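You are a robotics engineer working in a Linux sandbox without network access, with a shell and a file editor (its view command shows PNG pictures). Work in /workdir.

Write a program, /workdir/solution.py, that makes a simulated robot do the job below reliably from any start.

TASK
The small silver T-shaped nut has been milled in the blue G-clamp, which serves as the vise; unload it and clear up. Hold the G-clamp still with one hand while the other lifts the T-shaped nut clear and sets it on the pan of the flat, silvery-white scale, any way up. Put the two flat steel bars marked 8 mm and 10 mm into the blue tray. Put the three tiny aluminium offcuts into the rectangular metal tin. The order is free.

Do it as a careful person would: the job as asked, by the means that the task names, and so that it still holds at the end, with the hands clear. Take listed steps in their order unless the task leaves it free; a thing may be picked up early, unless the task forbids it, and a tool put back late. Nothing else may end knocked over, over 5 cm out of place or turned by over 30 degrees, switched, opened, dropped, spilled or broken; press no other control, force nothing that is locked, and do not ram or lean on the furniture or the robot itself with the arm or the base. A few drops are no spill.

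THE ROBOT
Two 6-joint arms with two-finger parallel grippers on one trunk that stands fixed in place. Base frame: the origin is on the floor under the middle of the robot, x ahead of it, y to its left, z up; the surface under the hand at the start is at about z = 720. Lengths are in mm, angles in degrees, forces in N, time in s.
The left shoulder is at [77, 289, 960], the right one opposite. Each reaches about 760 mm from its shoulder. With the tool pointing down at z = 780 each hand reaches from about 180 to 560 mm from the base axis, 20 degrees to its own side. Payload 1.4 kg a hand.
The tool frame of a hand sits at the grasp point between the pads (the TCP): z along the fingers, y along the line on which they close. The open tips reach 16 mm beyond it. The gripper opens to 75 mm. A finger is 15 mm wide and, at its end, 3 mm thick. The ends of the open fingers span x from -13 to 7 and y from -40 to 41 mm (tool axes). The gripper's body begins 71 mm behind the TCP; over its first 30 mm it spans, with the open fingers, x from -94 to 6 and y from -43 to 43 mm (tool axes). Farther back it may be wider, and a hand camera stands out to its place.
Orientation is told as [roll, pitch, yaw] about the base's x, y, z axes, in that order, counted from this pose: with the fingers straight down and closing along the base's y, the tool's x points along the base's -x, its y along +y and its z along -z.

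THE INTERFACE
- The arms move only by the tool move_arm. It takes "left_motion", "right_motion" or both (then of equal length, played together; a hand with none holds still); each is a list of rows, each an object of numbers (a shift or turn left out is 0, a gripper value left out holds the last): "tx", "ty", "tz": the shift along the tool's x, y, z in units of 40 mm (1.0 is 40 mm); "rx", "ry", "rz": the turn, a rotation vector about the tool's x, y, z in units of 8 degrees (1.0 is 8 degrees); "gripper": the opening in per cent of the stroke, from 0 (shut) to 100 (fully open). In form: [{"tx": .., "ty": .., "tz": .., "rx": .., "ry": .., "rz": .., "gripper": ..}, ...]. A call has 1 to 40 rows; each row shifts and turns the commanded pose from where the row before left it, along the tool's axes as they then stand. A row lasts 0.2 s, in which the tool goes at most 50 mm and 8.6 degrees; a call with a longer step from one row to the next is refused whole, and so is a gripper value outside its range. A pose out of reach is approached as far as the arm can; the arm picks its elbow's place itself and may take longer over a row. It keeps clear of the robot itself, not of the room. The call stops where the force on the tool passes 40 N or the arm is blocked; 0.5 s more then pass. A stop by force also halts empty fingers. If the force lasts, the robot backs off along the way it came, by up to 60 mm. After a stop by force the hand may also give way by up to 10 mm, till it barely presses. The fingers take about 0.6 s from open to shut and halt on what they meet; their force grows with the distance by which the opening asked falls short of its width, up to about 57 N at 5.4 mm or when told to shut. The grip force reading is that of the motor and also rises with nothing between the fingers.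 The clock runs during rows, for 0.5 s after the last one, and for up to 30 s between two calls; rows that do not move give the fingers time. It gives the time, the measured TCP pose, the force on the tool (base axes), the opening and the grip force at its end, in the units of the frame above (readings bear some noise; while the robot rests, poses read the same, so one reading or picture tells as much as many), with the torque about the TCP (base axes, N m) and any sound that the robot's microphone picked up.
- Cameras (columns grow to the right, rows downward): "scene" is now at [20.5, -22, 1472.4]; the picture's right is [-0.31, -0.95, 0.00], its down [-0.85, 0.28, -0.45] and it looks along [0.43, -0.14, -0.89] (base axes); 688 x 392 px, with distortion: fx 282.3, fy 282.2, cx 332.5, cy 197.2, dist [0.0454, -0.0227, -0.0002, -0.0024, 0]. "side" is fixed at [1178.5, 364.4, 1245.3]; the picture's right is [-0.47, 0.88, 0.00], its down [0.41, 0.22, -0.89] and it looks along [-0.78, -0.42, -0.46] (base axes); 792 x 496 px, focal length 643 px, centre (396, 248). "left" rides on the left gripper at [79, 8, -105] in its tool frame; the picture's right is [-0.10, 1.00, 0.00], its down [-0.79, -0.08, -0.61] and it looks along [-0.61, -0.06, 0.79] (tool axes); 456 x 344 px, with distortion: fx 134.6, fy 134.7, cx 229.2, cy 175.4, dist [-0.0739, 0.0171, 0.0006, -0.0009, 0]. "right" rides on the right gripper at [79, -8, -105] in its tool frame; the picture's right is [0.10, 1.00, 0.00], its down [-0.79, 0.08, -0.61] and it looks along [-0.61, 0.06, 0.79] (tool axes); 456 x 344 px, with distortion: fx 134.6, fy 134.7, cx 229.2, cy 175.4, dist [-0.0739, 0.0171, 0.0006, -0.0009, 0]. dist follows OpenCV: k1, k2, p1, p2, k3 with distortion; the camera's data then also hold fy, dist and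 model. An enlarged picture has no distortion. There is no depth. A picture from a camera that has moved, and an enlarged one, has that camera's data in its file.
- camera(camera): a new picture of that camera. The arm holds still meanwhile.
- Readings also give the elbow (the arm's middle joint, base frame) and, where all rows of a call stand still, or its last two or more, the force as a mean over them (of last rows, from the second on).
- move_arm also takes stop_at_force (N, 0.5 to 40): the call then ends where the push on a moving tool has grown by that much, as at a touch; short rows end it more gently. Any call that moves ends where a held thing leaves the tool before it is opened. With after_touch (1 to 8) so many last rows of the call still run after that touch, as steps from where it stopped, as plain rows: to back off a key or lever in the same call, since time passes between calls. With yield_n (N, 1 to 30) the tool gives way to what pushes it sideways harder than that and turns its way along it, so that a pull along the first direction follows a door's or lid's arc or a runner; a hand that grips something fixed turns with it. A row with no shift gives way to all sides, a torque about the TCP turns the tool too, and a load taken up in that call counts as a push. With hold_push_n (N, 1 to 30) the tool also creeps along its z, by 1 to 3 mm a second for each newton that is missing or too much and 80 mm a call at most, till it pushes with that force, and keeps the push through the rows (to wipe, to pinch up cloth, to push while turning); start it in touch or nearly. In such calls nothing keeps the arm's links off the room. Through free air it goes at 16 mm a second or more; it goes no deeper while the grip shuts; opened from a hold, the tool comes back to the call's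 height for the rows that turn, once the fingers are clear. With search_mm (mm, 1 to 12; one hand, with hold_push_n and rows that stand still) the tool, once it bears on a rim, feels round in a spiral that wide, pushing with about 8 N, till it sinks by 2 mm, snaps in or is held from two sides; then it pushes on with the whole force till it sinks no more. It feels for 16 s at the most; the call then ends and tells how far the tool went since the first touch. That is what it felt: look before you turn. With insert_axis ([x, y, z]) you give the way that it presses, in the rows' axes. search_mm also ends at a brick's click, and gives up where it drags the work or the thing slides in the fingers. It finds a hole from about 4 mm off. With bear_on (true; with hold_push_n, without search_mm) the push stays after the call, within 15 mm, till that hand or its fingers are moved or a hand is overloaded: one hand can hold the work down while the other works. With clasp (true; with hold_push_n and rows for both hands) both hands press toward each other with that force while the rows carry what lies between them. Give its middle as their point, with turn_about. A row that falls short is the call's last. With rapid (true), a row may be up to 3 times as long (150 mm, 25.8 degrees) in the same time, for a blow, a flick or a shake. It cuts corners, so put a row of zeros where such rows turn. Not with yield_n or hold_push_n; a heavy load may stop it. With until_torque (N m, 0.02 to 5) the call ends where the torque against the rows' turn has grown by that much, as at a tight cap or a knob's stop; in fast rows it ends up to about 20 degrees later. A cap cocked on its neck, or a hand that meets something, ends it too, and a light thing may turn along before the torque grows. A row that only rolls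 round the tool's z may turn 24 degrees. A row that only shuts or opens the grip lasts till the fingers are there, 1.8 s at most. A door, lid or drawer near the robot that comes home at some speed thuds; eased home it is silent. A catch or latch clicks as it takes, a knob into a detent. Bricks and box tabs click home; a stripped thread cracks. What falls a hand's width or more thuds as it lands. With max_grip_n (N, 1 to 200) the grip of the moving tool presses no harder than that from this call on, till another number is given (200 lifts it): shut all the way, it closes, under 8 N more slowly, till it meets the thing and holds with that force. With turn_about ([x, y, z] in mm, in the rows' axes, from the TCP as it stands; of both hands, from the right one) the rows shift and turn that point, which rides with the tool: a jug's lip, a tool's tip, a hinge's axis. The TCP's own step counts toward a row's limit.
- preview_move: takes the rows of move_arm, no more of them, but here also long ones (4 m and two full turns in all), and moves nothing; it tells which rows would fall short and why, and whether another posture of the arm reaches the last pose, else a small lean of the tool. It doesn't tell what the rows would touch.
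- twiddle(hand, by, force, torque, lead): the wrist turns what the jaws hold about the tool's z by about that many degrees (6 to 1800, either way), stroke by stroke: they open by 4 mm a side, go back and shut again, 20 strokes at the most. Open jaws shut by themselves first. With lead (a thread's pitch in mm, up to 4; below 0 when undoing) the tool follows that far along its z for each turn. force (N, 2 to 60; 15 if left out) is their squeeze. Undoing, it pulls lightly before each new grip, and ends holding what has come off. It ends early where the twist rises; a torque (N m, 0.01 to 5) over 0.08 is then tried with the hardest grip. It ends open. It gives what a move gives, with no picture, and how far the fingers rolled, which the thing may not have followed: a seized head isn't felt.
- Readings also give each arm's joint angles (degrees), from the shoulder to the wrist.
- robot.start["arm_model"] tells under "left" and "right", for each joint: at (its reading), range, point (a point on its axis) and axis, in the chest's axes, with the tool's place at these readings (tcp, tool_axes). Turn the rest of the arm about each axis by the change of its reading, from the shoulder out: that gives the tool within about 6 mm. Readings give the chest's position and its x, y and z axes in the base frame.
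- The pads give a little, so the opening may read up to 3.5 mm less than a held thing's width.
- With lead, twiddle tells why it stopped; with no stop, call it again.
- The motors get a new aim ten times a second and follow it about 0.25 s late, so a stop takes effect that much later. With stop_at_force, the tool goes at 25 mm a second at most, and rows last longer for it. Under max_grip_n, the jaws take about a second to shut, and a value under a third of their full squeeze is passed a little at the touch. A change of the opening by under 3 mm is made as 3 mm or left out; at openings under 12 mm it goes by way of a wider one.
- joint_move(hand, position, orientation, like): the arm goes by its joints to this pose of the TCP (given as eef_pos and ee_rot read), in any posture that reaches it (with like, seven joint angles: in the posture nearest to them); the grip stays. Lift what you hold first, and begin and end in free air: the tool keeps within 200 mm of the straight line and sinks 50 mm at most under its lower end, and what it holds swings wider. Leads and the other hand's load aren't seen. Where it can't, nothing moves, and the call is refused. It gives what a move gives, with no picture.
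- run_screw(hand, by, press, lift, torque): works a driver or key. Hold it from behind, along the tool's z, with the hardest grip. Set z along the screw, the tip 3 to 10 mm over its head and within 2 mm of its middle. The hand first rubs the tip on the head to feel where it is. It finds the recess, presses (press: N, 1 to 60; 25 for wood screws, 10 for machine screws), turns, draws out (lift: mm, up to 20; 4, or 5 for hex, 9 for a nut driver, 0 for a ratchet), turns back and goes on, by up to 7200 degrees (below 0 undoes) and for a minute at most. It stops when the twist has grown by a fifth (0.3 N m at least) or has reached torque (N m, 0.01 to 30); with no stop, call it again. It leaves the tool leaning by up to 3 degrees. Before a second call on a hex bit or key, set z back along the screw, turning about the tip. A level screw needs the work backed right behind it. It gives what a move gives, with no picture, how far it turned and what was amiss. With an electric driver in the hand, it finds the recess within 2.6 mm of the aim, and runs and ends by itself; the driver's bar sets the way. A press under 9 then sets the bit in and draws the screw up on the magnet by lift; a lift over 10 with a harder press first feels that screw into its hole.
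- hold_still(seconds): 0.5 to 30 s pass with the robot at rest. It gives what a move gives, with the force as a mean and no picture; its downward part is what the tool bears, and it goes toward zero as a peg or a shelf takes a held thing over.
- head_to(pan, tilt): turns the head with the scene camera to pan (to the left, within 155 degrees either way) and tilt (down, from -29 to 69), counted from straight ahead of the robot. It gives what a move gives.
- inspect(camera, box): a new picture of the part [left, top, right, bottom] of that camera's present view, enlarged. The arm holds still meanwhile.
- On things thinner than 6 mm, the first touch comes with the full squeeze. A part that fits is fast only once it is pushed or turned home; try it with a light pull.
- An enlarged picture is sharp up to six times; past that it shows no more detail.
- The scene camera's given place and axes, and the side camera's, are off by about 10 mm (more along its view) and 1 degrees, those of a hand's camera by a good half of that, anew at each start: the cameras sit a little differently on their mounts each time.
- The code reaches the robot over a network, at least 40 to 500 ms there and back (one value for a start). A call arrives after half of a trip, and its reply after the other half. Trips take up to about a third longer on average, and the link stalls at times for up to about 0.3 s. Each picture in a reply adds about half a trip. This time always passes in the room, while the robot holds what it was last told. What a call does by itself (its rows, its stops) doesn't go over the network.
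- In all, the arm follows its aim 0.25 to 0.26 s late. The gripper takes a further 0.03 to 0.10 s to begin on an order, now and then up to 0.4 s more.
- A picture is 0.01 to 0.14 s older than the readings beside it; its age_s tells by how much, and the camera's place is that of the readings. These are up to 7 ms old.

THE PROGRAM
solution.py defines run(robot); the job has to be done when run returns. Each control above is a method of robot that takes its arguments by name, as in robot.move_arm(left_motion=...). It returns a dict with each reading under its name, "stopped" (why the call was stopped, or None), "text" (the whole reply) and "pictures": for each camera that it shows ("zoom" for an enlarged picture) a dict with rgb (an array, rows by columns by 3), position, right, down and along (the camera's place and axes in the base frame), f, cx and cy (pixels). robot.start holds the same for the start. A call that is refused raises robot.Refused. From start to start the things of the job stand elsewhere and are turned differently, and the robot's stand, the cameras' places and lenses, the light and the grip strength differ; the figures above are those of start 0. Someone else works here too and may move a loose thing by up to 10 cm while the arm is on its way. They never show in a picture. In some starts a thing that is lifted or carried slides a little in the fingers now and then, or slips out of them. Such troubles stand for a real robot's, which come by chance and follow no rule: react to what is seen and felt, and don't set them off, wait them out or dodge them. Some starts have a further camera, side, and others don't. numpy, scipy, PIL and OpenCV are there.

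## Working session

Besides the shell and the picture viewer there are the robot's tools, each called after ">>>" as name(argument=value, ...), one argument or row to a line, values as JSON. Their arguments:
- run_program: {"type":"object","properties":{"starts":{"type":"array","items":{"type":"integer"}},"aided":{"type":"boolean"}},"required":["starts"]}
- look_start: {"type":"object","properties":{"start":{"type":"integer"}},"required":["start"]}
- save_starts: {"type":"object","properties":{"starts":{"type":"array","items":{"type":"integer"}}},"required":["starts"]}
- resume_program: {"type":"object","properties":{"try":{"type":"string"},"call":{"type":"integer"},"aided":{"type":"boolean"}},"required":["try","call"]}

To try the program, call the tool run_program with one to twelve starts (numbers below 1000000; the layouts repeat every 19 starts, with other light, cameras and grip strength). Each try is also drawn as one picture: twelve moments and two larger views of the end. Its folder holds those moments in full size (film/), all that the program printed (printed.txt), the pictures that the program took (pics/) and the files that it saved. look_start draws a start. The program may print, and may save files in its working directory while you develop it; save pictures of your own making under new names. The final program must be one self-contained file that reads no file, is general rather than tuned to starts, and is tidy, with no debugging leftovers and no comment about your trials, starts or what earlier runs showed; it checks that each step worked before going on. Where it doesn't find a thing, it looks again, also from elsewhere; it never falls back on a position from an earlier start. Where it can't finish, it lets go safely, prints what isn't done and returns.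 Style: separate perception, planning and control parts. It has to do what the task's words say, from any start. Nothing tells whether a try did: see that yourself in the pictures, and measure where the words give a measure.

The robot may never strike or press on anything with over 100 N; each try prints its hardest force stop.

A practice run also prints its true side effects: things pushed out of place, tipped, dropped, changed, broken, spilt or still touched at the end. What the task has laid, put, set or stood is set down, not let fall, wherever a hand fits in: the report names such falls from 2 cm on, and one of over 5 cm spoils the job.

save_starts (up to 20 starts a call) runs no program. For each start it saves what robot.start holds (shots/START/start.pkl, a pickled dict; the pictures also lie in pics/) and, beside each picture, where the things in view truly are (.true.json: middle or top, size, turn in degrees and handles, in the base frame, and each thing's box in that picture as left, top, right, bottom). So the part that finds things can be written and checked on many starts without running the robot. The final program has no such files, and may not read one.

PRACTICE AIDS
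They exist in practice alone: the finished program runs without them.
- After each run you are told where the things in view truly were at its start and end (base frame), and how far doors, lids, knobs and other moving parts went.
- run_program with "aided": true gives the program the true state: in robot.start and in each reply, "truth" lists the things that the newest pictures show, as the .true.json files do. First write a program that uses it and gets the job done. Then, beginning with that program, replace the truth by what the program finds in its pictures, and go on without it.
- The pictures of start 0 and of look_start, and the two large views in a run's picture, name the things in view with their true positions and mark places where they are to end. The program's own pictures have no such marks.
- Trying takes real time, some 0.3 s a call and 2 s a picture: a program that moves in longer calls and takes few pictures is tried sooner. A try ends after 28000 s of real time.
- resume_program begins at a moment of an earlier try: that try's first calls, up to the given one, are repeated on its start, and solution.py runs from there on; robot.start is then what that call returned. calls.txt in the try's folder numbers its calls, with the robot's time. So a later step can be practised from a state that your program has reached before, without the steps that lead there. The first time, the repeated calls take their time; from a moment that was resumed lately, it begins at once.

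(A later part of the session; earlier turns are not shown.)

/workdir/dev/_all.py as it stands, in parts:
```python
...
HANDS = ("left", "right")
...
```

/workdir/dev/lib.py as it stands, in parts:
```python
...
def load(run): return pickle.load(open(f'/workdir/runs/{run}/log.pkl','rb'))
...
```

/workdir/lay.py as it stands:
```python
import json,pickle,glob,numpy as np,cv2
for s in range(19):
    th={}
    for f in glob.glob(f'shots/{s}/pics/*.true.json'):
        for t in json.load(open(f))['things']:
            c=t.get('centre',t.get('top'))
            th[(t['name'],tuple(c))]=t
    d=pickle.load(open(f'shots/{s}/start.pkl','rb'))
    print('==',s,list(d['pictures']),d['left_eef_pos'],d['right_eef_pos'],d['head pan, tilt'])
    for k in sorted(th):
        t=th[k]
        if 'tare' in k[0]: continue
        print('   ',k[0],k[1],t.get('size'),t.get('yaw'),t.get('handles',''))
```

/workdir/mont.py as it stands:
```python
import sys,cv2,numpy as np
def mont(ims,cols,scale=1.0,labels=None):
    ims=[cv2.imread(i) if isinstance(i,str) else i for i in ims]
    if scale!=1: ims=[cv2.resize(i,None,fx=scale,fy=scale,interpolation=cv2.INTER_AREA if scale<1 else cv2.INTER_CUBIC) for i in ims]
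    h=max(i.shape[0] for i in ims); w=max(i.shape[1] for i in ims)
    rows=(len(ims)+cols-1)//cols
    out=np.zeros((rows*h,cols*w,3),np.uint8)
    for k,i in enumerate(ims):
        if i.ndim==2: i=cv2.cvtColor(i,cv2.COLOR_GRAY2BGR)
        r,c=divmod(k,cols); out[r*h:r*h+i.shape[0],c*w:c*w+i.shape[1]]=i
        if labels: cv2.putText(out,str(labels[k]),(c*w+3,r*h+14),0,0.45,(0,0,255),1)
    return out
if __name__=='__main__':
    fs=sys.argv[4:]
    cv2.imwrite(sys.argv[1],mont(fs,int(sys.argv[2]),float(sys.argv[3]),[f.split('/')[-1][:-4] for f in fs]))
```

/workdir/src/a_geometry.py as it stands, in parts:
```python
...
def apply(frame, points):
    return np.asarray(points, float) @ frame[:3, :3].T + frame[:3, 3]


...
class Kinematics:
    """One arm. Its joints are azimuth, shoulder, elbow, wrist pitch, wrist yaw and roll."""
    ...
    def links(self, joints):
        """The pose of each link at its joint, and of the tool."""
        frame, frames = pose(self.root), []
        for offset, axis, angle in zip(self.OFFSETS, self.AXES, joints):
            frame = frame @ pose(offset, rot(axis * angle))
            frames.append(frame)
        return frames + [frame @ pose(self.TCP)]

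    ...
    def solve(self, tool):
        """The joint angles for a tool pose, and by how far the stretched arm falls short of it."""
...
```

```bash
cd /workdir; cat dev/t8.txt; python3 lay.py | head -60
```

```text
l [-35.  40.  78.  59. -26.  52.] [ 6.2 26.5  4.2] [2.4 3.8 2.1] sd 0.3 0.70 969 0.6s
l [-30.  34.  98.  23.  -2. -19.] [-12.8  17.7  -2.2] [1.4 4.1 1.3] sd 0.2 0.71 1213 0.6s
l [-55.  33.  96.  41.   3.  32.] [ 5.6 31.6  6.9] [3.  2.9 1.9] sd 0.4 0.73 809 0.6s
l [-47.  47.  72.  53.  28. -52.] [-12.6  14.9   1.4] [2.6 3.1 1.5] sd 0.2 0.76 1020 0.6s
l [-47.  47.  70.  54.  29. -52.] [-11.7  16.5   1.2] [2.6 3.  1.8] sd 0.2 0.77 1057 0.6s
l [-46.  49.  71.  53.  28. -52.] [-13.4  14.5   1.1] [2.6 3.  1.7] sd 0.2 0.75 941 0.6s
l [-32.  34.  92.  39.   6.  63.] [ 1.8 21.7  4.1] [0.9 3.6 1.2] sd 0.5 0.79 531 0.5s
l [-25.  16. 105.  55. -28.  60.] [ 2.6 23.9  3. ] [1.2 4.2 1.9] sd 0.6 0.75 789 0.6s
l [-55.  65.  31.  73.  31. -92.] [-8.7 12.  -6.5] [3.3 3.1 2. ] sd 0.3 0.76 1145 0.7s
l [-48.  49.  72.  50.   9.  22.] [-0.8 27.9  7.2] [2.6 3.2 1.3] sd 0.4 0.83 650 0.5s
l [-47.  47.  73.  50.  10.  23.] [ 0.4 29.9  7.1] [2.4 2.9 1.6] sd 0.4 0.77 694 0.5s
l [-48.  49.  72.  50.   9.  22.] [-0.6 27.7  7.4] [2.5 3.3 1.4] sd 0.4 0.80 644 0.5s
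l [-51.  60.  47.  59.  16. -66.] [-10.2  18.4  -1. ] [3.2 3.4 2. ] sd 0.2 0.76 1283 0.6s
l [-24.  42.  58.  67. -22.  65.] [-0.  24.5  1.7] [1.  4.2 1.8] sd 0.5 0.75 992 0.6s
l [-34.  15. 125.  20. -21.  21.] [-0.9 25.5 -4.2] [1.8 3.6 1.9] sd 0.4 0.72 682 0.5s
l [-62.  50.  56.  62.  30. -68.] [-8.2 20.8 -3.5] [3.5 2.8 1.8] sd 0.3 0.72 1312 0.7s
l [-62.  50.  55.  62.  31. -68.] [-8.4 20.5 -4. ] [3.5 2.7 1.9] sd 0.3 0.73 1315 0.7s
l [-62.  51.  56.  62.  30. -69.] [-10.2  19.7  -3.7] [3.6 2.8 1.6] sd 0.3 0.73 1260 0.7s
l [-61.  42.  66.  57.  15. -71.] [-9.3 20.8 -0.9] [4.  3.3 1.6] sd 0.4 0.75 1126 0.6s
r [ 5. 27. 91. 55. 16.  3.] [-4.  -4.5  7.2] [ 2.1 -0.3  2.1] sd 0.3 0.74 1236 0.7s
r [ 42.  24. 106.  44. -11.  85.] [-7.6 -1.6  5.5] [1.  1.2 1.8] sd 0.3 0.77 790 0.6s
r [ -3.  33.  91.  57.  16. -81.] [ 3.9 -3.7  7.3] [ 1.7 -0.2  1.9] sd 0.4 0.81 871 0.6s
r [ 31.  28. 104.  39.  -2. -29.] [-1.3 -6.6  4.4] [1.3 1.1 2.2] sd 0.4 0.74 624 0.5s
r [ 31.  28. 103.  39.  -2. -28.] [-1.7 -6.4  4.8] [1.3 1.1 2.3] sd 0.3 0.75 679 0.5s
r [ 31.  30. 104.  38.  -2. -29.] [-0.8 -7.6  4.2] [1.3 1.  1.9] sd 0.4 0.77 572 0.6s
r [ 30.  30.  94.  32.  11. -29.] [-2.5 -9.1  5.3] [0.3 0.4 2.4] sd 0.3 0.71 987 0.6s
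r [ 16.  25. 103.  47.  -5.  -4.] [-3.3 -2.1  6.4] [1.8 1.2 2. ] sd 0.3 0.83 902 0.6s
r [  6.  43.  58.  82.  21. -81.] [ 4.1 -4.9  5.3] [ 2.  -0.3  1.6] sd 0.5 0.82 1090 0.7s
r [ 42.  29.  96.  36. -24.  48.] [-7.4 -5.2  2.3] [0.2 1.8 2.2] sd 0.2 0.78 1365 0.7s
r [ 42.  29.  95.  37. -24.  49.] [-8.6 -3.8  2.6] [0.2 1.8 2.4] sd 0.2 0.79 1356 0.7s
r [ 41.  31.  96.  36. -24.  48.] [-7.5 -5.3  2.2] [0.2 1.9 2.1] sd 0.2 0.79 1351 0.7s
r [ 13.  38.  71.  81.  11. -52.] [ 0.7 -3.6  6.5] [ 2.1 -0.6  1.3] sd 0.7 0.86 817 0.6s
r [ 16.   9. 117.  47.  27. -69.] [ 1.4 -7.   7.6] [ 1.2 -0.2  1.5] sd 0.4 0.73 880 0.6s
r [ 36.  14. 124.  27. -20.  18.] [-6.1 -5.5  4.3] [0.8 1.9 2.1] sd 0.3 0.76 1094 0.7s
r [ 30.  59.  44.  83.   6. -66.] [ 8.6 -2.9  2.9] [1.4 2.4 1.8] sd 0.4 0.77 904 0.6s
r [ 30.  60.  43.  84.   7. -66.] [ 8.7 -2.9  2.8] [1.5 2.4 1.8] sd 0.4 0.77 910 0.6s
r [ 30.  61.  45.  83.   6. -66.] [ 7.7 -4.4  2.8] [1.4 1.8 1.4] sd 0.3 0.76 891 0.6s
r [ 37.   7. 114.  51. -22.  36.] [-6.8 -3.3  5.3] [1.  2.2 1.8] sd 0.3 0.77 1150 0.7s
clamp [500.96 -86.39   0.   193.23 101.34  24.53]
nut [552.12 -99.37   0.    25.54  21.7   17.96]
scale [ 460.07 -435.48    0.    171.32  220.31   16.45]
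bar [357.52  24.83   0.4   69.3   35.47  10.3 ]
tray [ 408.07 -222.18    0.15  159.73  109.58   28.57]
bar [ 545.53 -280.66   -3.09   69.6    34.78    7.54]
offcut [645.28 292.8   -1.89  23.34  19.83  11.84]
tin [450.13 191.49  -0.3  150.27  99.4   48.65]
offcut [380.02  90.84   0.69  26.02  17.91  11.84]
offcut [504.57  36.32  -0.89  21.52  19.31  12.33]
l [-31.  42.  84.  36. -26.  31.] [-0.9 -7.2  7.4] [-1.  -1.9  1.6] sd 0.3 0.76 1001 0.6s
l [-45.  32.  77.  57.  15. -48.] [ 1.  -2.4  5.4] [-1.7 -2.1  1.7] sd 0.3 0.80 1347 0.7s
l [-50.  32. 100.  43.   9.  20.] [-0.7 -8.4  0.8] [-2.5 -2.4  1.4] sd 0.6 0.82 393 0.5s
l [-39.  43.  83.  34.  -8. -38.] [ 1.3 -2.   4.2] [-1.  -2.   1.5] sd 0.2 0.77 1134 0.7s
l [-38.  43.  82.  35.  -8. -38.] [ 2.7 -0.1  4. ] [-1.1 -2.1  1.8] sd 0.2 0.75 1141 0.6s
l [-39.  45.  83.  34.  -9. -39.] [ 0.9 -1.7  3.1] [-1.  -1.9  1.6] sd 0.2 0.76 1100 0.6s
l [-27.  59.  37.  68.  -5. -58.] [0.4 1.6 3.7] [-0.7 -1.8  1.3] sd 0.5 0.74 1020 0.6s
l [-36.  27. 102.  28.  11. -21.] [ 1.6 -2.8  7.4] [-1.8 -2.4  1.5] sd 0.3 0.80 1177 0.6s
l [-52.  52.  65.  61.  -2. -30.] [ 2.3 -5.  -0.3] [-1.3 -2.1  1.6] sd 0.4 0.83 505 0.4s
l [-40.  30.  97.  21.  -7.  34.] [-5.3 -8.8  9.3] [-1.9 -2.1  1.3] sd 0.4 0.75 1078 0.6s
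l [-40.  29.  97.  21.  -8.  34.] [-3.4 -7.  10.2] [-1.9 -2.   1.5] sd 0.4 0.75 1085 0.6s
l [-40.  30.  98.  20.  -8.  34.] [-4.7 -9.   9.5] [-1.9 -1.9  1.2] sd 0.4 0.74 1073 0.6s
l [-45.  17. 120.  26.  13.  22.] [-0.9 -8.8  5.6] [-2.5 -2.2  1.3] sd 0.6 0.75 611 0.5s
l [-39.  45.  54.  64. -15.  52.] [ -4.4 -10.1   5.9] [-1.8 -1.8  1.5] sd 0.5 0.75 1138 0.6s
l [-38.  -4. 139.  13.  -4.  21.] [-1.7 -7.7 10.4] [-2.2 -2.   1.1] sd 0.5 0.79 696 0.5s
l [-41.  37.  80.  57.   3. -62.] [ 0.9 -0.8  3.1] [-1.1 -2.1  1.5] sd 0.3 0.80 906 0.3s
l [-41.  37.  80.  57.   3. -63.] [2.3 0.6 3.1] [-1.1 -2.1  1.7] sd 0.3 0.80 935 0.3s
l [-41.  39.  80.  58.   3. -63.] [ 0.2 -1.1  2.4] [-1.  -2.1  1.5] sd 0.3 0.80 847 0.3s
l [-53.  31.  88.  41.   3.  32.] [-4.9 -9.8  4.3] [-2.3 -1.9  1.6] sd 0.4 0.78 1071 0.3s
r [25. 30. 86. 41. -3. 60.] [-6.8 -5.8  0.9] [-0.7  3.7 -0.7] sd 0.3 0.80 1318 0.3s
r [ 27.  33.  94.  38.  23. -29.] [ -4.3 -18.6   2.3] [-1.1  3.3 -1.4] sd 0.3 0.69 886 0.3s
r [  9.  57.  46.  73.  26. -47.] [ -5.  -14.    5.7] [ 0.7  3.6 -1. ] sd 0.3 0.70 1055 0.3s
r [ -3.   2. 120.  36.  25. -77.] [-5.9 -9.1 -0. ] [ 1.7  3.4 -0.5] sd 0.4 0.76 1028 0.3s
r [ -3.   1. 119.  37.  26. -77.] [-6.  -8.8  0.2] [ 1.8  3.4 -0.4] sd 0.5 0.75 1029 0.3s
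r [ -4.   2. 120.  36.  25. -77.] [ -5.2 -10.6  -0. ] [ 1.8  3.5 -0.7] sd 0.5 0.76 1015 0.3s
r [  4.  30.  86.  52.   9. -91.] [ -1.9 -10.4   4.8] [ 1.   3.6 -1. ] sd 0.6 0.75 872 0.3s
r [ 42.  20.  98.  40. -10.  30.] [ -7.1 -13.4  -0.5] [-1.8  3.5 -0.6] sd 0.3 0.78 1202 0.3s
r [ 25.  44.  75.  64.  19. -54.] [  1.2 -16.2   6.7] [-0.5  3.4 -1. ] sd 0.3 0.71 781 0.3s
r [ -4.  11. 108.  61.  19. -36.] [-4.1 -4.5 10. ] [ 1.5  2.8 -1.1] sd 0.5 0.76 895 0.3s
r [ -4.  10. 109.  61.  19. -35.] [-4.9 -3.8 10.6] [ 1.5  2.9 -1.1] sd 0.5 0.76 894 0.3s
r [ -4.  10. 110.  61.  18. -36.] [-3.8 -5.5 10.2] [ 1.5  2.8 -1.3] sd 0.5 0.77 869 0.3s
r [ 50.  40.  67.  60. -24.  29.] [ -5.3 -13.5  -1.8] [-2.3  3.  -0.8] sd 0.4 0.76 1086 0.3s
r [ 51.  25.  94.  49. -26.  83.] [-4.8 -9.1 -3.8] [-2.5  3.  -0.9] sd 0.3 0.79 1110 0.4s
r [ 23.  12. 110.  30.   7. -21.] [ -9.2 -13.5  -2.2] [-0.2  3.4 -0.3] sd 0.3 0.77 1077 0.3s
r [  4.  10. 115.  48.  12. -82.] [-2.9 -9.3  6. ] [ 1.   3.5 -0.9] sd 0.5 0.81 715 0.3s
r [  4.   9. 115.  49.  12. -82.] [-3.3 -9.3  6.5] [ 1.1  3.5 -0.9] sd 0.5 0.82 742 0.3s
r [  4.  10. 116.  48.  12. -82.] [ -2.9 -10.4   6.3] [ 0.9  3.4 -1.2] sd 0.5 0.83 689 0.3s
r [ 25.  35.  92.  34.  12. -26.] [ -6.8 -17.6   1.1] [-0.5  3.4 -0.8] sd 0.3 0.78 983 0.3s
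clamp [500.64 -64.44   0.   193.04  99.86  24.87]
nut [551.94 -76.86  -0.    26.05  21.6   18.27]
scale [ 460.21 -413.6     0.01  170.86  219.73   15.98]
bar [ 344.75 -117.02    1.99   70.2    34.22    9.82]
tray [ 409.85 -229.06   -0.    159.55  109.71   28.27]
bar [ 561.48 -249.1     2.33   69.62   35.15    7.61]
offcut [654.15 194.35  -1.89  23.17  19.72  12.04]
tin [536.75 244.6   -1.27 149.32  99.06  47.71]
offcut [506.83  25.95  -0.47  25.55  17.21  11.96]
offcut [406.67 207.93   0.84  21.92  19.58  12.15]
== 0 ['scene', 'right', 'left', 'side'] [312.3, 115.6, 961.7] [342.3, -197.9, 961.8] [-18.3, 63.0]
    aluminium offcut (547.0, 82.0, 726.0) [26.0, 18.0, 12.0] -79.0 
    aluminium offcut (591.0, 15.0, 726.0) [20.0, 22.0, 12.0] 165.0 
    aluminium offcut (643.0, 269.0, 726.0) [23.0, 20.0, 12.0] -75.0 
    g clamp (550.0, -82.0, 733.0) [194.0, 99.0, 27.0] 0.0 [[575.0, -44.0, 730.0]]
    hardware tray (460.0, -247.0, 735.0) [160.0, 110.0, 30.0] 0.0 
    offcut tin (539.0, 296.0, 745.0) [150.0, 100.0, 50.0] 100.0 
    parts scale (510.0, -432.0, 729.0) [170.0, 220.0, 18.0] 0.0 
    parts scale pan (510.0, -414.0, 738.0) [146.0, 140.0] 0.0 
    spanner (710.0, -182.0, 725.0) [235.0, 44.0, 12.0] -78.0 [[710.0, -183.0, 725.0]]
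    steel parallel (402.0, 53.0, 725.0) [70.0, 35.0, 10.0] -115.0 
    steel parallel (597.0, -236.0, 724.0) [70.0, 35.0, 8.0] -91.0 
    t-slot nut (602.0, -95.0, 729.0) [22.0, 26.0, 18.0] -90.0 
== 1 ['scene', 'right', 'left', 'side'] [311.3, 116.7, 982.8] [346.6, -188.9, 961.5] [-9.7, 68.8]
    aluminium offcut (521.0, 151.0, 726.0) [26.0, 18.0, 12.0] -156.0 
    aluminium offcut (559.0, 14.0, 726.0) [20.0, 22.0, 12.0] -161.0 
    aluminium offcut (718.0, 234.0, 726.0) [23.0, 20.0, 12.0] -62.0 
    g clamp (550.0, -65.0, 733.0) [194.0, 99.0, 27.0] 0.0 [[575.0, -27.0, 730.0]]
    hardware tray (460.0, -230.0, 735.0) [160.0, 110.0, 30.0] 0.0 
    offcut tin (502.0, 278.0, 745.0) [150.0, 100.0, 50.0] 140.0 
    parts scale (510.0, -415.0, 729.0) [170.0, 220.0, 18.0] 0.0 
    parts scale pan (510.0, -397.0, 738.0) [146.0, 140.0] 0.0 
    spanner (710.0, -165.0, 725.0) [235.0, 44.0, 12.0] -78.0 [[710.0, -166.0, 725.0]]
    steel parallel (410.0, 45.0, 725.0) [70.0, 35.0, 10.0] 1.0 
    steel parallel (595.0, -156.0, 724.0) [70.0, 35.0, 8.0] -168.0 
    t-slot nut (602.0, -78.0, 729.0) [22.0, 26.0, 18.0] -90.0 
== 2 ['scene', 'right', 'left', 'side'] [272.1, 26.6, 991.5] [332.0, -212.7, 998.1] [-12.7, 66.2]
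    aluminium offcut (346.0, 9.0, 726.0) [20.0, 22.0, 12.0] -171.0 
    aluminium offcut (540.0, 62.0, 726.0) [26.0, 18.0, 12.0] -20.0 
    aluminium offcut (693.0, 31.0, 726.0) [23.0, 20.0, 12.0] 94.0 
    g clamp (500.0, -148.0, 733.0) [194.0, 99.0, 27.0] 0.0 [[524.0, -110.0, 730.0]]
    hardware tray (410.0, -313.0, 735.0) [160.0, 110.0, 30.0] 0.0 
    offcut tin (437.0, 270.0, 745.0) [150.0, 100.0, 50.0] -36.0 
    parts scale (460.0, -498.0, 729.0) [170.0, 220.0, 18.0] 0.0 
    parts scale pan (460.0, -480.0, 738.0) [146.0, 140.0] 0.0 
    spanner (660.0, -248.0, 725.0) [235.0, 44.0, 12.0] -78.0 [[659.0, -249.0, 725.0]]
    steel parallel (430.0, -47.0, 725.0) [70.0, 35.0, 10.0] -30.0 
    steel parallel (558.0, -319.0, 724.0) [70.0, 35.0, 8.0] 130.0 
    t-slot nut (552.0, -161.0, 729.0) [22.0, 26.0, 18.0] -90.0 
== 3 ['scene', 'right', 'left', 'side'] [263.1, 68.3, 1009.4] [322.3, -227.3, 961.4] [-4.0, 64.0]
    aluminium offcut (603.0, 56.0, 726.0) [26.0, 18.0, 12.0] -61.0 
    aluminium offcut (606.0, 99.0, 726.0) [20.0, 22.0, 12.0] -174.0 
    aluminium offcut (703.0, 170.0, 726.0) [23.0, 20.0, 12.0] 34.0 
    g clamp (550.0, -108.0, 733.0) [194.0, 99.0, 27.0] 0.0 [[574.0, -70.0, 730.0]]
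    hardware tray (454.0, -266.0, 735.0) [160.0, 110.0, 30.0] -174.0 
    offcut tin (426.0, 172.0, 745.0) [150.0, 100.0, 50.0] 142.0 
    parts scale (510.0, -458.0, 729.0) [170.0, 220.0, 18.0] 0.0 
    parts scale pan (510.0, -440.0, 738.0) [146.0, 140.0] 0.0 
    steel parallel (506.0, -11.0, 725.0) [70.0, 35.0, 10.0] 92.0 
    steel parallel (592.0, -303.0, 724.0) [70.0, 35.0, 8.0] 0.0 
    t-slot nut (602.0, -121.0, 729.0) [22.0, 26.0, 18.0] -90.0 
== 4 ['scene', 'right', 'left', 'side'] [260.7, 78.4, 1011.6] [295.2, -154.6, 1009.1] [11.9, 50.5]
    aluminium offcut (545.0, -46.0, 726.0) [26.0, 18.0, 12.0] 178.0 
    aluminium offcut (590.0, 87.0, 726.0) [20.0, 22.0, 12.0] -127.0 
    aluminium offcut (660.0, 161.0, 726.0) [23.0, 20.0, 12.0] 14.0 
    g clamp (550.0, -145.0, 733.0) [194.0, 99.0, 27.0] 0.0 [[574.0, -107.0, 730.0]]
    hardware tray (460.0, -310.0, 735.0) [160.0, 110.0, 30.0] 0.0 
    offcut tin (546.0, 306.0, 745.0) [150.0, 100.0, 50.0] 126.0 
    parts scale pan (510.0, -477.0, 738.0) [146.0, 140.0] 0.0 
    steel parallel (414.0, -16.0, 725.0) [70.0, 35.0, 10.0] 33.0 Traceback (most recent call last):
  File "/workdir/lay.py", line 13, in <module>
    print('   ',k[0],k[1],t.get('size'),t.get('yaw'),t.get('handles',''))
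    ~~~~~^^^^^^^^^^^^^^^^^^^^^^^^^^^^^^^^^^^^^^^^^^^^^^^^^^^^^^^^^^^^^^^^
BrokenPipeError: [Errno 32] Broken pipe
```

View /workdir/start0/pics/000_side.png

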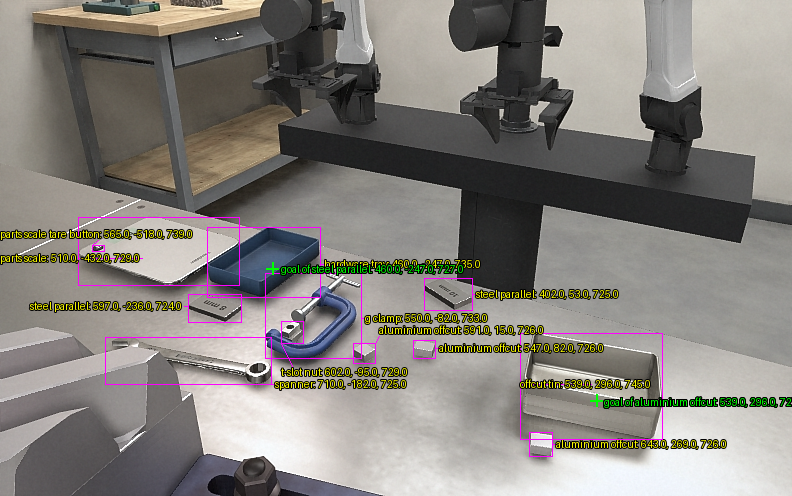

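View /workdir/start0/pics/000_scene.png

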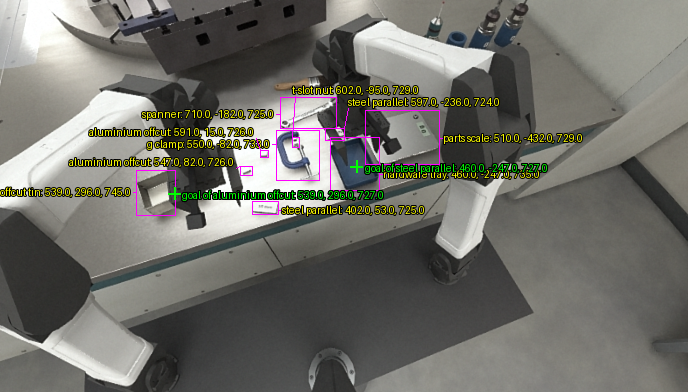

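```bash
cd /workdir; cat > dev/t9.py <<'E'
from lib import *
import itertools
def cols(K,o,prevq):
    q=o['q'];L=K.links(q);T=L[-1];p=T[:3,3]
    J=np.array([np.r_[np.cross(f[:3,:3]@a,p-f[:3,3]),f[:3,:3]@a] for f,a in zip(L,K.AXES)]).T
    c=(T@o['mount'])[:3,3]
    M=np.array([np.r_[T[:3,i],0,0,0] for i in range(3)]+[np.r_[np.cross(T[:3,i],p-c),T[:3,i]] for i in range(3)]).T
    Bs=np.array([np.r_[e,0,0,0] for e in np.eye(3)]+[np.r_[np.cross(e,p-K.root),e] for e in np.eye(3)]).T
    # gravity torque, normalised
    pts=[(L[1][:3,3]+L[2][:3,3])/2,(L[2][:3,3]+L[3][:3,3])/2,L[3][:3,3],L[4][:3,3],apply(T,[-44,0,-90])]
    m=[1.4,1.0,.4,.4,.8];own=[1,2,3,4,5]
    tau=np.array([sum(mi*np.cross(pi-L[j][:3,3],-Z*9.81e-3)@(L[j][:3,:3]@K.AXES[j]) for mi,pi,k in zip(m,pts,own) if k>=j) for j in range(6)])
    lag=o['qc']-q
    G={'off':(J,np.full(6,.03)),'mount':(M,np.r_[[5]*3,[.012]*3]),'base':(Bs[:,:3],np.full(3,5.)),'baserot':(Bs[:,3:5],np.full(2,.01)),
       'flex':(J*tau,np.array([0,.003,.005,.01,.01,.01])),'lag':(J*lag,np.full(6,1.)),'sgn':(J*np.sign(q-prevq),np.full(6,.003)),
       'sgl':(J*np.tanh(lag/radians(.1)),np.full(6,.003)),
       'gain':(J*(q-radians([0,30,90,50,0,0])),np.full(6,.02)),
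       'sin':(np.hstack([J*np.sin(q),J*np.cos(q)]),np.full(12,.01)),
       'sin2':(np.hstack([J*np.sin(2*q),J*np.cos(2*q)]),np.full(12,.005)),
       'len':(np.array([np.r_[L[j][:3,i],0,0,0] for j in range(5) for i in range(3)]).T,np.full(15,1.5)),
       'twist':(np.array([np.r_[np.cross(L[j][:3,i],p-L[j][:3,3]),L[j][:3,i]] for j in range(5) for i in range(3)]).T,np.full(15,.005))}
    return G
D=[]
for run in (0,8,16):
    st=pickle.load(open(f'shots/{run}/start.pkl','rb'));O=pickle.load(open(f'dev/err{run}.pkl','rb'))
    for h in HANDS:
        K=Kinematics(st,h);os_=[o for o in O if o['h']==h];pq=os_[0]['q'];Gs=[]
        for i,o in enumerate(os_):
            if i in(4,10,16): pq=o['q']+radians([3,-3,-3,3,5,5])
            if i in(5,11,17): pq=o['q']-radians([3,-3,-3,3,5,5])
            Gs.append(cols(K,o,pq));pq=o['q']
        D.append((run,h,os_,Gs))
N=np.diag(np.r_[[.4]*3,[.002]*3]**2)
def ev(names,show=False):
    res=[];ll=0
    for run,h,os_,Gs in D:
        A=np.vstack([np.hstack([G[n][0] for n in names]) for G in Gs]);sd=np.concatenate([Gs[0][n][1] for n in names])
        import scipy.linalg as sl
        R=sl.block_diag(*[o['C']+N for o in os_]);y=np.concatenate([o['e'] for o in os_])
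        S=A*sd**2@A.T+R;Si=np.linalg.inv(S);a=Si@y;ll+=-.5*y@a-.5*np.linalg.slogdet(S)[1]
        loo=np.array([np.linalg.solve(Si[6*i:6*i+6,6*i:6*i+6],a[6*i:6*i+6]) for i in range(len(os_))]);res.append(loo)
        if show:
            x=sd**2*(A.T@a);k=0;print(run,h,'loo',loo[:,:3].std(0),degrees(loo[:,3:].std(0)))
            for n in names:
                m=len(Gs[0][n][1]);v=x[k:k+m].copy();k+=m
                if n=='mount': v[3:]=degrees(v[3:])
                elif n not in('base','lag','len'): v=degrees(v)
                print('    ',n,v)
    r=np.vstack(res);print(names,'ll %.0f'%ll,r[:,:3].std(0),degrees(r[:,3:].std(0)))
b=['off','mount']
if __name__=='__main__':
    ev(b)
    for n in ['base','baserot','flex','lag','sgn','sgl','gain','sin','sin2','len','twist']: ev(b+[n])
    for n in ['base','baserot','flex','gain','sin','sin2','len','twist']: ev(b+['lag',n])
    ev(b+['lag','flex','base','gain'],True)
E
PYTHONPATH=dev python3 dev/t9.py
```

```text
Traceback (most recent call last):
  File "/workdir/dev/t9.py", line 1, in <module>
    from lib import *
  File "/workdir/dev/lib.py", line 3, in <module>
    from mont import mont
  File "/workdir/mont.py", line 1, in <module>
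    import sys,cv2,numpy as np
ModuleNotFoundError: No module named 'cv2'
```

```bash
cd /workdir; echo $PYTHONPATH; python3 dev/t9.py
```

```text
['off', 'mount'] ll -1162 [1.97 2.36 1.94] [0.31 0.38 0.22]
['off', 'mount', 'base'] ll 623 [1.31 1.28 1.32] [0.23 0.35 0.2 ]
['off', 'mount', 'baserot'] ll -778 [1.85 2.2  1.85] [0.31 0.39 0.23]
['off', 'mount', 'flex'] ll -426 [1.64 2.38 1.44] [0.29 0.39 0.22]
['off', 'mount', 'lag'] ll -774 [1.94 2.27 1.98] [0.32 0.39 0.19]
['off', 'mount', 'sgn'] ll -430 [1.77 2.13 1.88] [0.32 0.39 0.18]
['off', 'mount', 'sgl'] ll -722 [1.92 2.27 1.94] [0.32 0.39 0.2 ]
['off', 'mount', 'gain'] ll 45 [1.65 1.58 1.42] [0.29 0.43 0.28]
['off', 'mount', 'sin'] ll 103 [1.64 1.65 1.41] [0.29 0.42 0.28]
['off', 'mount', 'sin2'] ll 78 [1.62 1.76 1.43] [0.3  0.42 0.28]
['off', 'mount', 'len'] ll 62 [1.43 2.2  1.25] [0.25 0.35 0.21]
['off', 'mount', 'twist'] ll -837 [1.96 2.27 1.97] [0.29 0.38 0.25]
['off', 'mount', 'lag', 'base'] ll 819 [1.25 1.04 1.35] [0.23 0.36 0.17]
['off', 'mount', 'lag', 'baserot'] ll -413 [1.81 2.09 1.9 ] [0.3  0.39 0.21]
['off', 'mount', 'lag', 'flex'] ll -59 [1.58 2.23 1.48] [0.31 0.39 0.19]
['off', 'mount', 'lag', 'gain'] ll 259 [1.57 1.47 1.45] [0.31 0.43 0.27]
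['off', 'mount', 'lag', 'sin'] ll 334 [1.54 1.54 1.4 ] [0.3  0.42 0.26]
['off', 'mount', 'lag', 'sin2'] ll 329 [1.52 1.65 1.41] [0.3  0.42 0.26]
['off', 'mount', 'lag', 'len'] ll 388 [1.4  1.98 1.21] [0.25 0.35 0.18]
['off', 'mount', 'lag', 'twist'] ll -469 [1.91 2.08 1.97] [0.29 0.4  0.24]
0 left loo [1.05 1.04 1.02] [0.18 0.14 0.24]
     off [-0.47 -0.22 -2.55  2.35  0.81 -1.27]
     mount [-4.86  0.64  5.24 -0.15 -0.75 -0.24]
     lag [-0.58 -0.06  0.01  0.11 -0.3   0.17]
     flex [ 0.    0.07  0.49  0.57  0.06 -0.  ]
     base [7.48 2.38 3.73]
     gain [-0.76  0.34  0.62  0.16 -0.92 -0.11]
0 right loo [1.02 0.76 1.26] [0.22 0.41 0.16]
     off [ 0.65  1.5   1.2   3.88 -1.64 -5.99]
     mount [-2.73 -5.2   2.13  0.45  0.11 -0.74]
     lag [-0.62 -0.05 -0.13 -0.18 -0.36 -0.14]
     flex [ 0.   -0.19 -0.27  0.84  0.02  0.  ]
     base [15.07  3.85 -4.18]
     gain [-0.3   1.34 -0.52 -0.38  0.03 -0.05]
8 left loo [0.82 1.04 1.25] [0.17 0.25 0.16]
     off [ 0.24  0.21  0.34  4.93 -0.73 -1.33]
     mount [12.55  2.81 -8.43 -0.69 -0.4  -0.3 ]
     lag [-0.53 -0.08 -0.07 -0.13 -0.16 -0.24]
     flex [ 0.   -0.09 -0.04  0.4   0.07  0.  ]
     base [17.63  1.22 -4.16]
     gain [ 0.12  1.   -0.25  0.21 -0.41  0.13]
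8 right loo [1.5  0.74 1.09] [0.22 0.47 0.17]
     off [-0.56 -0.95  0.75 -0.01  1.91 -2.11]
     mount [ 3.23 -2.6  -7.7  -0.24  0.04 -0.24]
     lag [-0.31 -0.05 -0.02 -0.03 -0.31  0.18]
     flex [ 0.   -0.03  0.13  0.92  0.01 -0.  ]
     base [ 6.55  0.54 -2.48]
     gain [ 0.1   1.93  0.65  0.61 -0.1   0.03]
16 left loo [0.87 0.82 0.86] [0.15 0.14 0.14]
     off [-0.85 -0.58  0.07 -2.59  0.18 -1.31]
     mount [-6.64  0.72  0.13 -0.5  -0.39 -0.26]
     lag [-0.37 -0.05  0.01 -0.01 -0.21 -0.18]
     flex [ 0.    0.04  0.04  0.15  0.11 -0.  ]
     base [-11.41   4.     1.5 ]
     gain [-0.94 -0.09 -0.06 -0.04 -0.45  0.15]
16 right loo [0.95 0.69 1.67] [0.23 0.21 0.2 ]
     off [-0.49 -2.98  1.13  2.31  1.14  0.41]
     mount [  6.43   0.73 -12.27   0.22  -0.22   0.02]
     lag [-0.33 -0.16  0.09  0.1  -0.17 -0.15]
     flex [ 0.    0.39 -0.11  0.49  0.13 -0.  ]
     base [12.89 -1.03  0.7 ]
     gain [-0.29 -2.66 -0.3  -0.29  0.28 -0.12]
['off', 'mount', 'lag', 'flex', 'base', 'gain'] ll 1099 [1.06 0.86 1.22] [0.2  0.3  0.18]
```

```bash
cd /workdir; cat > dev/t10.py <<'E'
from t9 import *
import scipy.linalg as sl
from scipy.optimize import minimize
def groups(G,o):
    g={}
    for j in range(6):
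        g['off%d'%j]=(G['off'][0][:,j:j+1],.03);g['lag%d'%j]=(G['lag'][0][:,j:j+1],.3);g['sgn%d'%j]=(G['sgn'][0][:,j:j+1],.002)
        g['sin%d'%j]=(G['sin'][0][:,[j,j+6]],.005)
        g['sinb%d'%j]=(G['sin2'][0][:,[j,j+6]],.003)
        if j: g['flex%d'%j]=(G['flex'][0][:,j:j+1],.004)
    M=G['mount'][0];R=o['mount'][:3,:3]
    g['macross']=(M[:,:3]@R[:,:2],3);g['malong']=(M[:,:3]@R[:,2:],9);g['mrot']=(M[:,3:],.007)
    for i in range(3): g['base%d'%i]=(G['base'][0][:,i:i+1],10)
    g['baserot']=(G['baserot'][0],.005);g['len']=(G['len'][0],1);g['twist']=(G['twist'][0],.003)
    return g
P=[]
for run,h,os_,Gs in D:
    gs=[groups(G,o) for G,o in zip(Gs,os_)];names=list(gs[0])
    Ks=[(lambda A:A@A.T)(np.vstack([g[n][0] for g in gs])) for n in names]
    s0=[gs[0][n][1] for n in names]
    for j in range(6): Ks.append(sl.block_diag(*[np.outer(G['off'][0][:,j],G['off'][0][:,j]) for G in Gs]));names.append('white%d'%j);s0.append(.002)
    Ks.append(sl.block_diag(*[np.diag([1,1,1,0,0,0.])]*len(Gs)));names.append('wp');s0.append(.4)
    Ks.append(sl.block_diag(*[np.diag([0,0,0,1,1,1.])]*len(Gs)));names.append('wr');s0.append(.002)
    P.append((np.array(Ks),sl.block_diag(*[o['C'] for o in os_]),np.concatenate([o['e'] for o in os_])))
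def f(x):
    v=np.exp(2*x);ll=0;g=0
    for Ks,R,y in P:
        S=np.tensordot(v,Ks,1)+R;Si=np.linalg.inv(S);a=Si@y;ll+=.5*y@a+.5*np.linalg.slogdet(S)[1]
        g=g+v*np.tensordot(Ks,Si-np.outer(a,a),2)
    return ll,g
r=minimize(f,np.log(s0),jac=True,method='L-BFGS-B',bounds=[(np.log(s)-6,np.log(s)+3) for s in s0]);print(-r.fun)
for n,x in sorted(zip(names,np.exp(r.x))): print(n,'%.3f'%(x if n[:3] in('lag','mac','mal','len','wp') or n in('base0','base1','base2') else degrees(x)),end='; ')
print()
for Ks,R,y in P:
    Si=np.linalg.inv(np.tensordot(np.exp(2*r.x),Ks,1)+R);a=Si@y
    loo=np.array([np.linalg.solve(Si[6*i:6*i+6,6*i:6*i+6],a[6*i:6*i+6]) for i in range(len(y)//6)]);print(loo[:,:3].std(0),degrees(loo[:,3:].std(0)))
E
python3 dev/t10.py
```

```text
1506.9906545070903
base0 12.749; base1 1.586; base2 3.538; baserot 0.567; flex1 0.001; flex2 0.001; flex3 0.743; flex4 1.039; flex5 0.229; lag0 0.002; lag1 0.053; lag2 0.001; lag3 0.001; lag4 0.002; lag5 0.001; len 1.038; macross 2.393; malong 9.484; mrot 0.379; off0 0.487; off1 0.273; off2 0.551; off3 3.276; off4 1.293; off5 3.047; sgn0 0.128; sgn1 0.019; sgn2 0.000; sgn3 0.000; sgn4 0.058; sgn5 0.000; sin0 0.008; sin1 0.573; sin2 0.001; sin3 0.006; sin4 0.234; sin5 0.001; sinb0 0.005; sinb1 0.005; sinb2 0.001; sinb3 0.003; sinb4 0.009; sinb5 0.029; twist 0.091; white0 0.000; white1 0.000; white2 0.000; white3 0.060; white4 0.000; white5 0.000; wp 0.513; wr 0.111; 
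[0.83 0.56 0.35] [0.08 0.11 0.12]
[0.91 0.52 1.24] [0.15 0.37 0.11]
[0.62 0.9  0.94] [0.13 0.2  0.12]
[1.5  0.35 1.05] [0.2  0.45 0.16]
[0.57 0.56 0.48] [0.12 0.16 0.11]
[0.92 0.59 0.59] [0.17 0.17 0.14]
```

```bash
cd /workdir; python3 - <<'E'
import re
s=open('dev/t9.py').read()
s=s.replace("    return G\n","    G['tau']=tau;G['J']=J\n    return G\n")
open('dev/t9.py','w').write(s)
s=open('dev/t10.py').read()
s=s.replace("        if j: g['flex","        for t0 in (.02,.1,.3):\n            if j>2: g['gs%d_%g'%(j,t0)]=(G['J'][:,j:j+1]*np.tanh(G['tau'][j]/t0),.004)\n        if j: g['flex")
open('dev/t10.py','w').write(s)
E
python3 dev/t10.py; cat > dev/t11.py <<'E'
from t9 import *
for run,h,os_,Gs in D:
    print(run,h)
    rows=[]
    for o,G in zip(os_,Gs):
        J=G['J'];w=np.linalg.solve(J[3:,3:],o['e'][3:]);rows.append(np.r_[G['tau'][3:],degrees(o['q'][1:4].sum()),degrees(w),degrees(o['qc']-o['q'])[3:]])
    rows=np.array(rows);print(rows[np.argsort(rows[:,0])])
E
python3 dev/t11.py | head -85
```

```text
1524.5803658790776
base0 12.601; base1 1.423; base2 4.052; baserot 0.546; flex1 0.001; flex2 0.076; flex3 1.119; flex4 0.029; flex5 0.229; gs3_0.02 0.057; gs3_0.1 0.003; gs3_0.3 0.449; gs4_0.02 0.001; gs4_0.1 0.123; gs4_0.3 0.272; gs5_0.02 0.229; gs5_0.1 0.229; gs5_0.3 0.229; lag0 0.045; lag1 0.054; lag2 0.001; lag3 0.001; lag4 0.002; lag5 0.001; len 1.119; macross 2.348; malong 9.506; mrot 0.376; off0 0.446; off1 0.403; off2 0.355; off3 3.266; off4 1.332; off5 3.125; sgn0 0.128; sgn1 0.021; sgn2 0.000; sgn3 0.000; sgn4 0.058; sgn5 0.000; sin0 0.007; sin1 0.540; sin2 0.002; sin3 0.004; sin4 0.012; sin5 0.001; sinb0 0.069; sinb1 0.006; sinb2 0.001; sinb3 0.002; sinb4 0.004; sinb5 0.040; twist 0.050; white0 0.000; white1 0.000; white2 0.000; white3 0.000; white4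 0.000; white5 0.001; wp 0.490; wr 0.107; 
[0.72 0.55 0.34] [0.07 0.11 0.11]
[0.74 0.6  1.29] [0.11 0.33 0.1 ]
[0.57 0.92 0.94] [0.12 0.2  0.12]
[1.47 0.39 1.06] [0.2  0.46 0.17]
[0.55 0.55 0.46] [0.12 0.16 0.12]
[0.86 0.65 0.6 ] [0.15 0.15 0.15]
0 left
[[ -0.1    0.07  -0.   184.07   1.91   0.45  -1.61  -0.03  -0.06   0.48]
 [  0.19   0.21  -0.   172.46   2.33   1.1   -1.65   0.13  -0.12   0.11]
 [  0.19   0.16   0.   172.36   2.15   0.97  -2.02  -0.26   0.1   -0.04]
 [  0.2   -0.1   -0.   172.12   2.23   0.37  -1.35  -0.78   0.5    0.53]
 [  0.25  -0.1   -0.   170.29   2.03   0.43  -1.58   0.44   0.1   -0.02]
 [  0.25  -0.01  -0.   170.2    3.06   1.43  -1.62   0.19   0.05  -0.03]
 [  0.25   0.11   0.   170.01   2.48   1.13  -1.54   0.68  -0.11   0.56]
 [  0.25  -0.11   0.   170.     2.14   0.47  -1.55   0.36  -0.28  -0.12]
 [  0.27   0.14  -0.   169.48   2.39   1.01  -1.56   0.37  -0.35   0.17]
 [  0.29  -0.2    0.   168.23   2.43   1.13  -1.59   0.28   0.12  -0.25]
 [  0.38   0.05   0.   165.16   2.51   0.15  -1.84   0.48  -0.4    0.24]
 [  0.45  -0.09   0.   161.95   2.91   1.28  -1.34  -0.03   0.24   0.32]
 [  0.47   0.09  -0.   161.09   2.35   1.04  -1.67   1.24  -0.13   0.16]
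 [  0.5   -0.09  -0.   160.15   2.95   1.38  -1.56  -0.26  -0.01   0.56]
 [  0.52  -0.1    0.   159.33   2.89   1.5   -1.51   0.4   -0.49   0.11]
 [  0.56   0.    -0.   157.66   2.33   0.05  -1.29  -0.62   0.1    0.24]
 [  0.63  -0.14  -0.   154.12   2.63   0.92  -1.06   0.18   0.01   0.59]
 [  0.64  -0.14   0.   153.83   2.74   1.05  -1.3   -0.33   0.23  -0.14]
 [  0.67  -0.14   0.   152.29   2.6    1.09  -1.23   0.01  -0.36  -0.05]]
0 right
[[ -0.18  -0.28  -0.   187.37   3.28  -1.8   -7.2    0.33   0.3    0.02]
 [ -0.15  -0.28   0.   186.14   3.35  -1.89  -7.41   0.37   0.32  -0.55]
 [ -0.15  -0.29  -0.   186.04   3.48  -1.7   -7.47  -0.1   -0.29  -0.34]
 [  0.07  -0.03   0.   177.3    3.26  -1.72  -7.47   0.27  -0.41   0.09]
 [  0.24  -0.04   0.   170.67   3.56  -1.69  -7.16   0.09  -0.46   0.21]
 [  0.27   0.06  -0.   169.39   3.82  -1.68  -7.23  -0.67  -0.41   0.49]
 [  0.34  -0.11   0.   166.71   3.35  -1.68  -7.11   0.78  -0.29   0.12]
 [  0.36  -0.19  -0.   165.59   3.23  -2.1   -7.05   0.28   0.19  -0.06]
 [  0.4   -0.27  -0.   163.45   3.83  -1.61  -7.56   0.13   0.55  -0.26]
 [  0.4    0.13  -0.   164.     3.63  -2.09  -7.08  -0.17   0.35   0.08]
 [  0.42   0.03   0.   163.4    3.4   -1.8   -7.41  -0.55   0.4   -0.32]
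 [  0.45   0.13  -0.   162.06   3.34  -1.85  -7.12   0.21  -0.24   0.23]
 [  0.46   0.12   0.   161.57   3.31  -1.9   -7.31  -0.06  -0.61  -0.03]
 [  0.48  -0.07   0.   160.8    3.83  -1.85  -7.54   0.11   0.35   0.24]
 [  0.53  -0.21  -0.   158.2    3.84  -1.74  -7.52  -0.54   0.31  -0.38]
 [  0.64  -0.01  -0.   154.08   4.8   -2.06  -7.     0.18   0.14   0.02]
 [  0.68  -0.02   0.   152.3    5.15  -1.81  -6.94   0.26  -0.48   0.21]
 [  0.7   -0.02  -0.   151.76   5.02  -1.74  -7.19  -0.63  -0.35  -0.08]
 [  0.7    0.07   0.   151.49   4.    -1.8   -7.22  -0.59  -0.32   0.21]]
8 left
[[  0.09   0.27  -0.   176.51   3.48  -0.15  -2.33   0.69  -0.35   0.62]
 [  0.1    0.28  -0.   176.     3.31  -0.47  -2.15   0.19  -0.06  -0.23]
 [  0.16  -0.28   0.   173.6    4.87  -0.2   -1.92   0.08   0.31  -0.08]
 [  0.2   -0.28   0.   171.8    4.84  -0.28  -1.81   0.58   0.61  -0.43]
 [  0.21  -0.09  -0.   171.59   4.29  -0.52  -1.49  -0.24   0.48   0.25]
 [  0.22  -0.29  -0.   171.1    4.95  -0.15  -2.09  -0.3   -0.23  -0.08]
 [  0.24  -0.1   -0.   170.72   4.27  -0.41  -1.43   0.37   0.07  -0.03]
 [  0.24  -0.03  -0.   170.58   4.18  -0.3   -2.01   0.24   0.28   0.55]
 [  0.25  -0.3   -0.   169.45   5.53  -0.52  -2.03   0.11   0.43   0.14]
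 [  0.27  -0.31  -0.   168.78   5.8   -0.27  -2.51   3.1    0.81  -0.52]
 [  0.27  -0.1   -0.   169.25   4.05  -0.2   -1.71   0.22  -0.08  -0.65]
 [  0.3   -0.29  -0.   167.47   5.51  -0.38  -2.2    0.46   0.76  -0.95]
 [  0.31  -0.3    0.   167.02   5.58  -0.24  -2.33  -0.12  -0.01  -0.66]
 [  0.33   0.21   0.   166.48   3.48  -0.37  -2.12   0.03   0.07   0.01]
 [  0.36  -0.16   0.   165.79   5.26  -0.08  -2.18   0.62   0.15  -0.47]
 [  0.37  -0.06  -0.   165.22   3.66  -0.84  -1.43   0.33   0.06   0.21]
 [  0.38  -0.15   0.   164.75   5.63  -0.47  -1.89   0.14  -0.08  -0.73]
 [  0.49   0.2   -0.   159.98   3.26   0.17  -2.14  -0.35   0.26  -0.71]
 [  0.62   0.02   0.   155.26   4.21  -0.19  -1.53  -0.52   0.54  -0.48]]
8 right
[[ -0.23  -0.11  -0.   188.99  -0.77   1.7   -1.63   0.2    0.11  -0.22]
 [ -0.22  -0.06   0.   188.69   1.01   1.9   -1.75   0.58   0.36   0.4 ]
 [ -0.19  -0.07   0.   187.37   1.56   2.26  -2.07  -0.88  -0.24   0.15]
 [ -0.18  -0.06   0.   186.88   1.58   2.17  -2.12   0.2    0.17  -0.  ]
 [ -0.08  -0.22  -0.   183.34   0.11   1.89  -1.84   0.37   0.38  -0.43]
 [ -0.04  -0.17   0.   181.46   0.47   1.61  -2.07   0.06   0.37  -0.38]
 [  0.13   0.05   0.   174.74   0.48   2.27  -1.81   0.51  -0.2    0.36]
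 [  0.17   0.11   0.   173.47  -0.09   1.7   -1.64   0.61  -0.33   0.68]
 [  0.18  -0.27  -0.   172.55   0.1    1.26  -1.48  -0.6    0.54   0.33]
 [  0.2   -0.16   0.   172.23   0.05   2.33  -1.9   -0.37   0.32  -0.36]
 [  0.21   0.03   0.   171.81   0.1    1.9   -1.7   -0.04   0.32   0.43]
 [  0.23   0.22   0.   170.79   0.54   2.35  -1.52   0.68  -0.3    0.43]
 [  0.24   0.02   0.   170.69   0.19   1.97  -1.94  -0.41  -0.46   0.36]
 [  0.25   0.02   0.   170.12   0.17   2.07  -1.94  -0.72  -0.28  -0.15]
 [  0.39   0.2    0.   164.1    0.48   2.24  -1.65   0.77  -0.39   0.66]
 [  0.42   0.23  -0.   162.71   0.62   1.93  -1.74   0.28   0.11   0.45]
 [  0.46   0.23   0.   161.25   0.53   1.97  -1.76   0.69  -0.4    0.4 ]
 [  0.46   0.23  -0.   161.11   0.41   2.05  -1.99   0.11  -0.26  -0.21]
 [  0.6   -0.11   0.   155.66   0.6    1.48  -2.04  -0.46   0.31   0.17]]
16 left
[[  0.06   0.02   0.   177.78  -2.37   0.96  -1.57  -0.08  -0.27   0.06]
 [  0.11  -0.03  -0.   175.9   -2.16   0.75  -1.46  -0.33   0.05   0.84]
 [  0.13  -0.1    0.   174.76  -3.27   0.39  -1.35  -0.11  -0.45   0.34]
 [  0.14  -0.03   0.   174.55  -2.21   0.66  -1.4    0.17  -0.27  -0.11]
```

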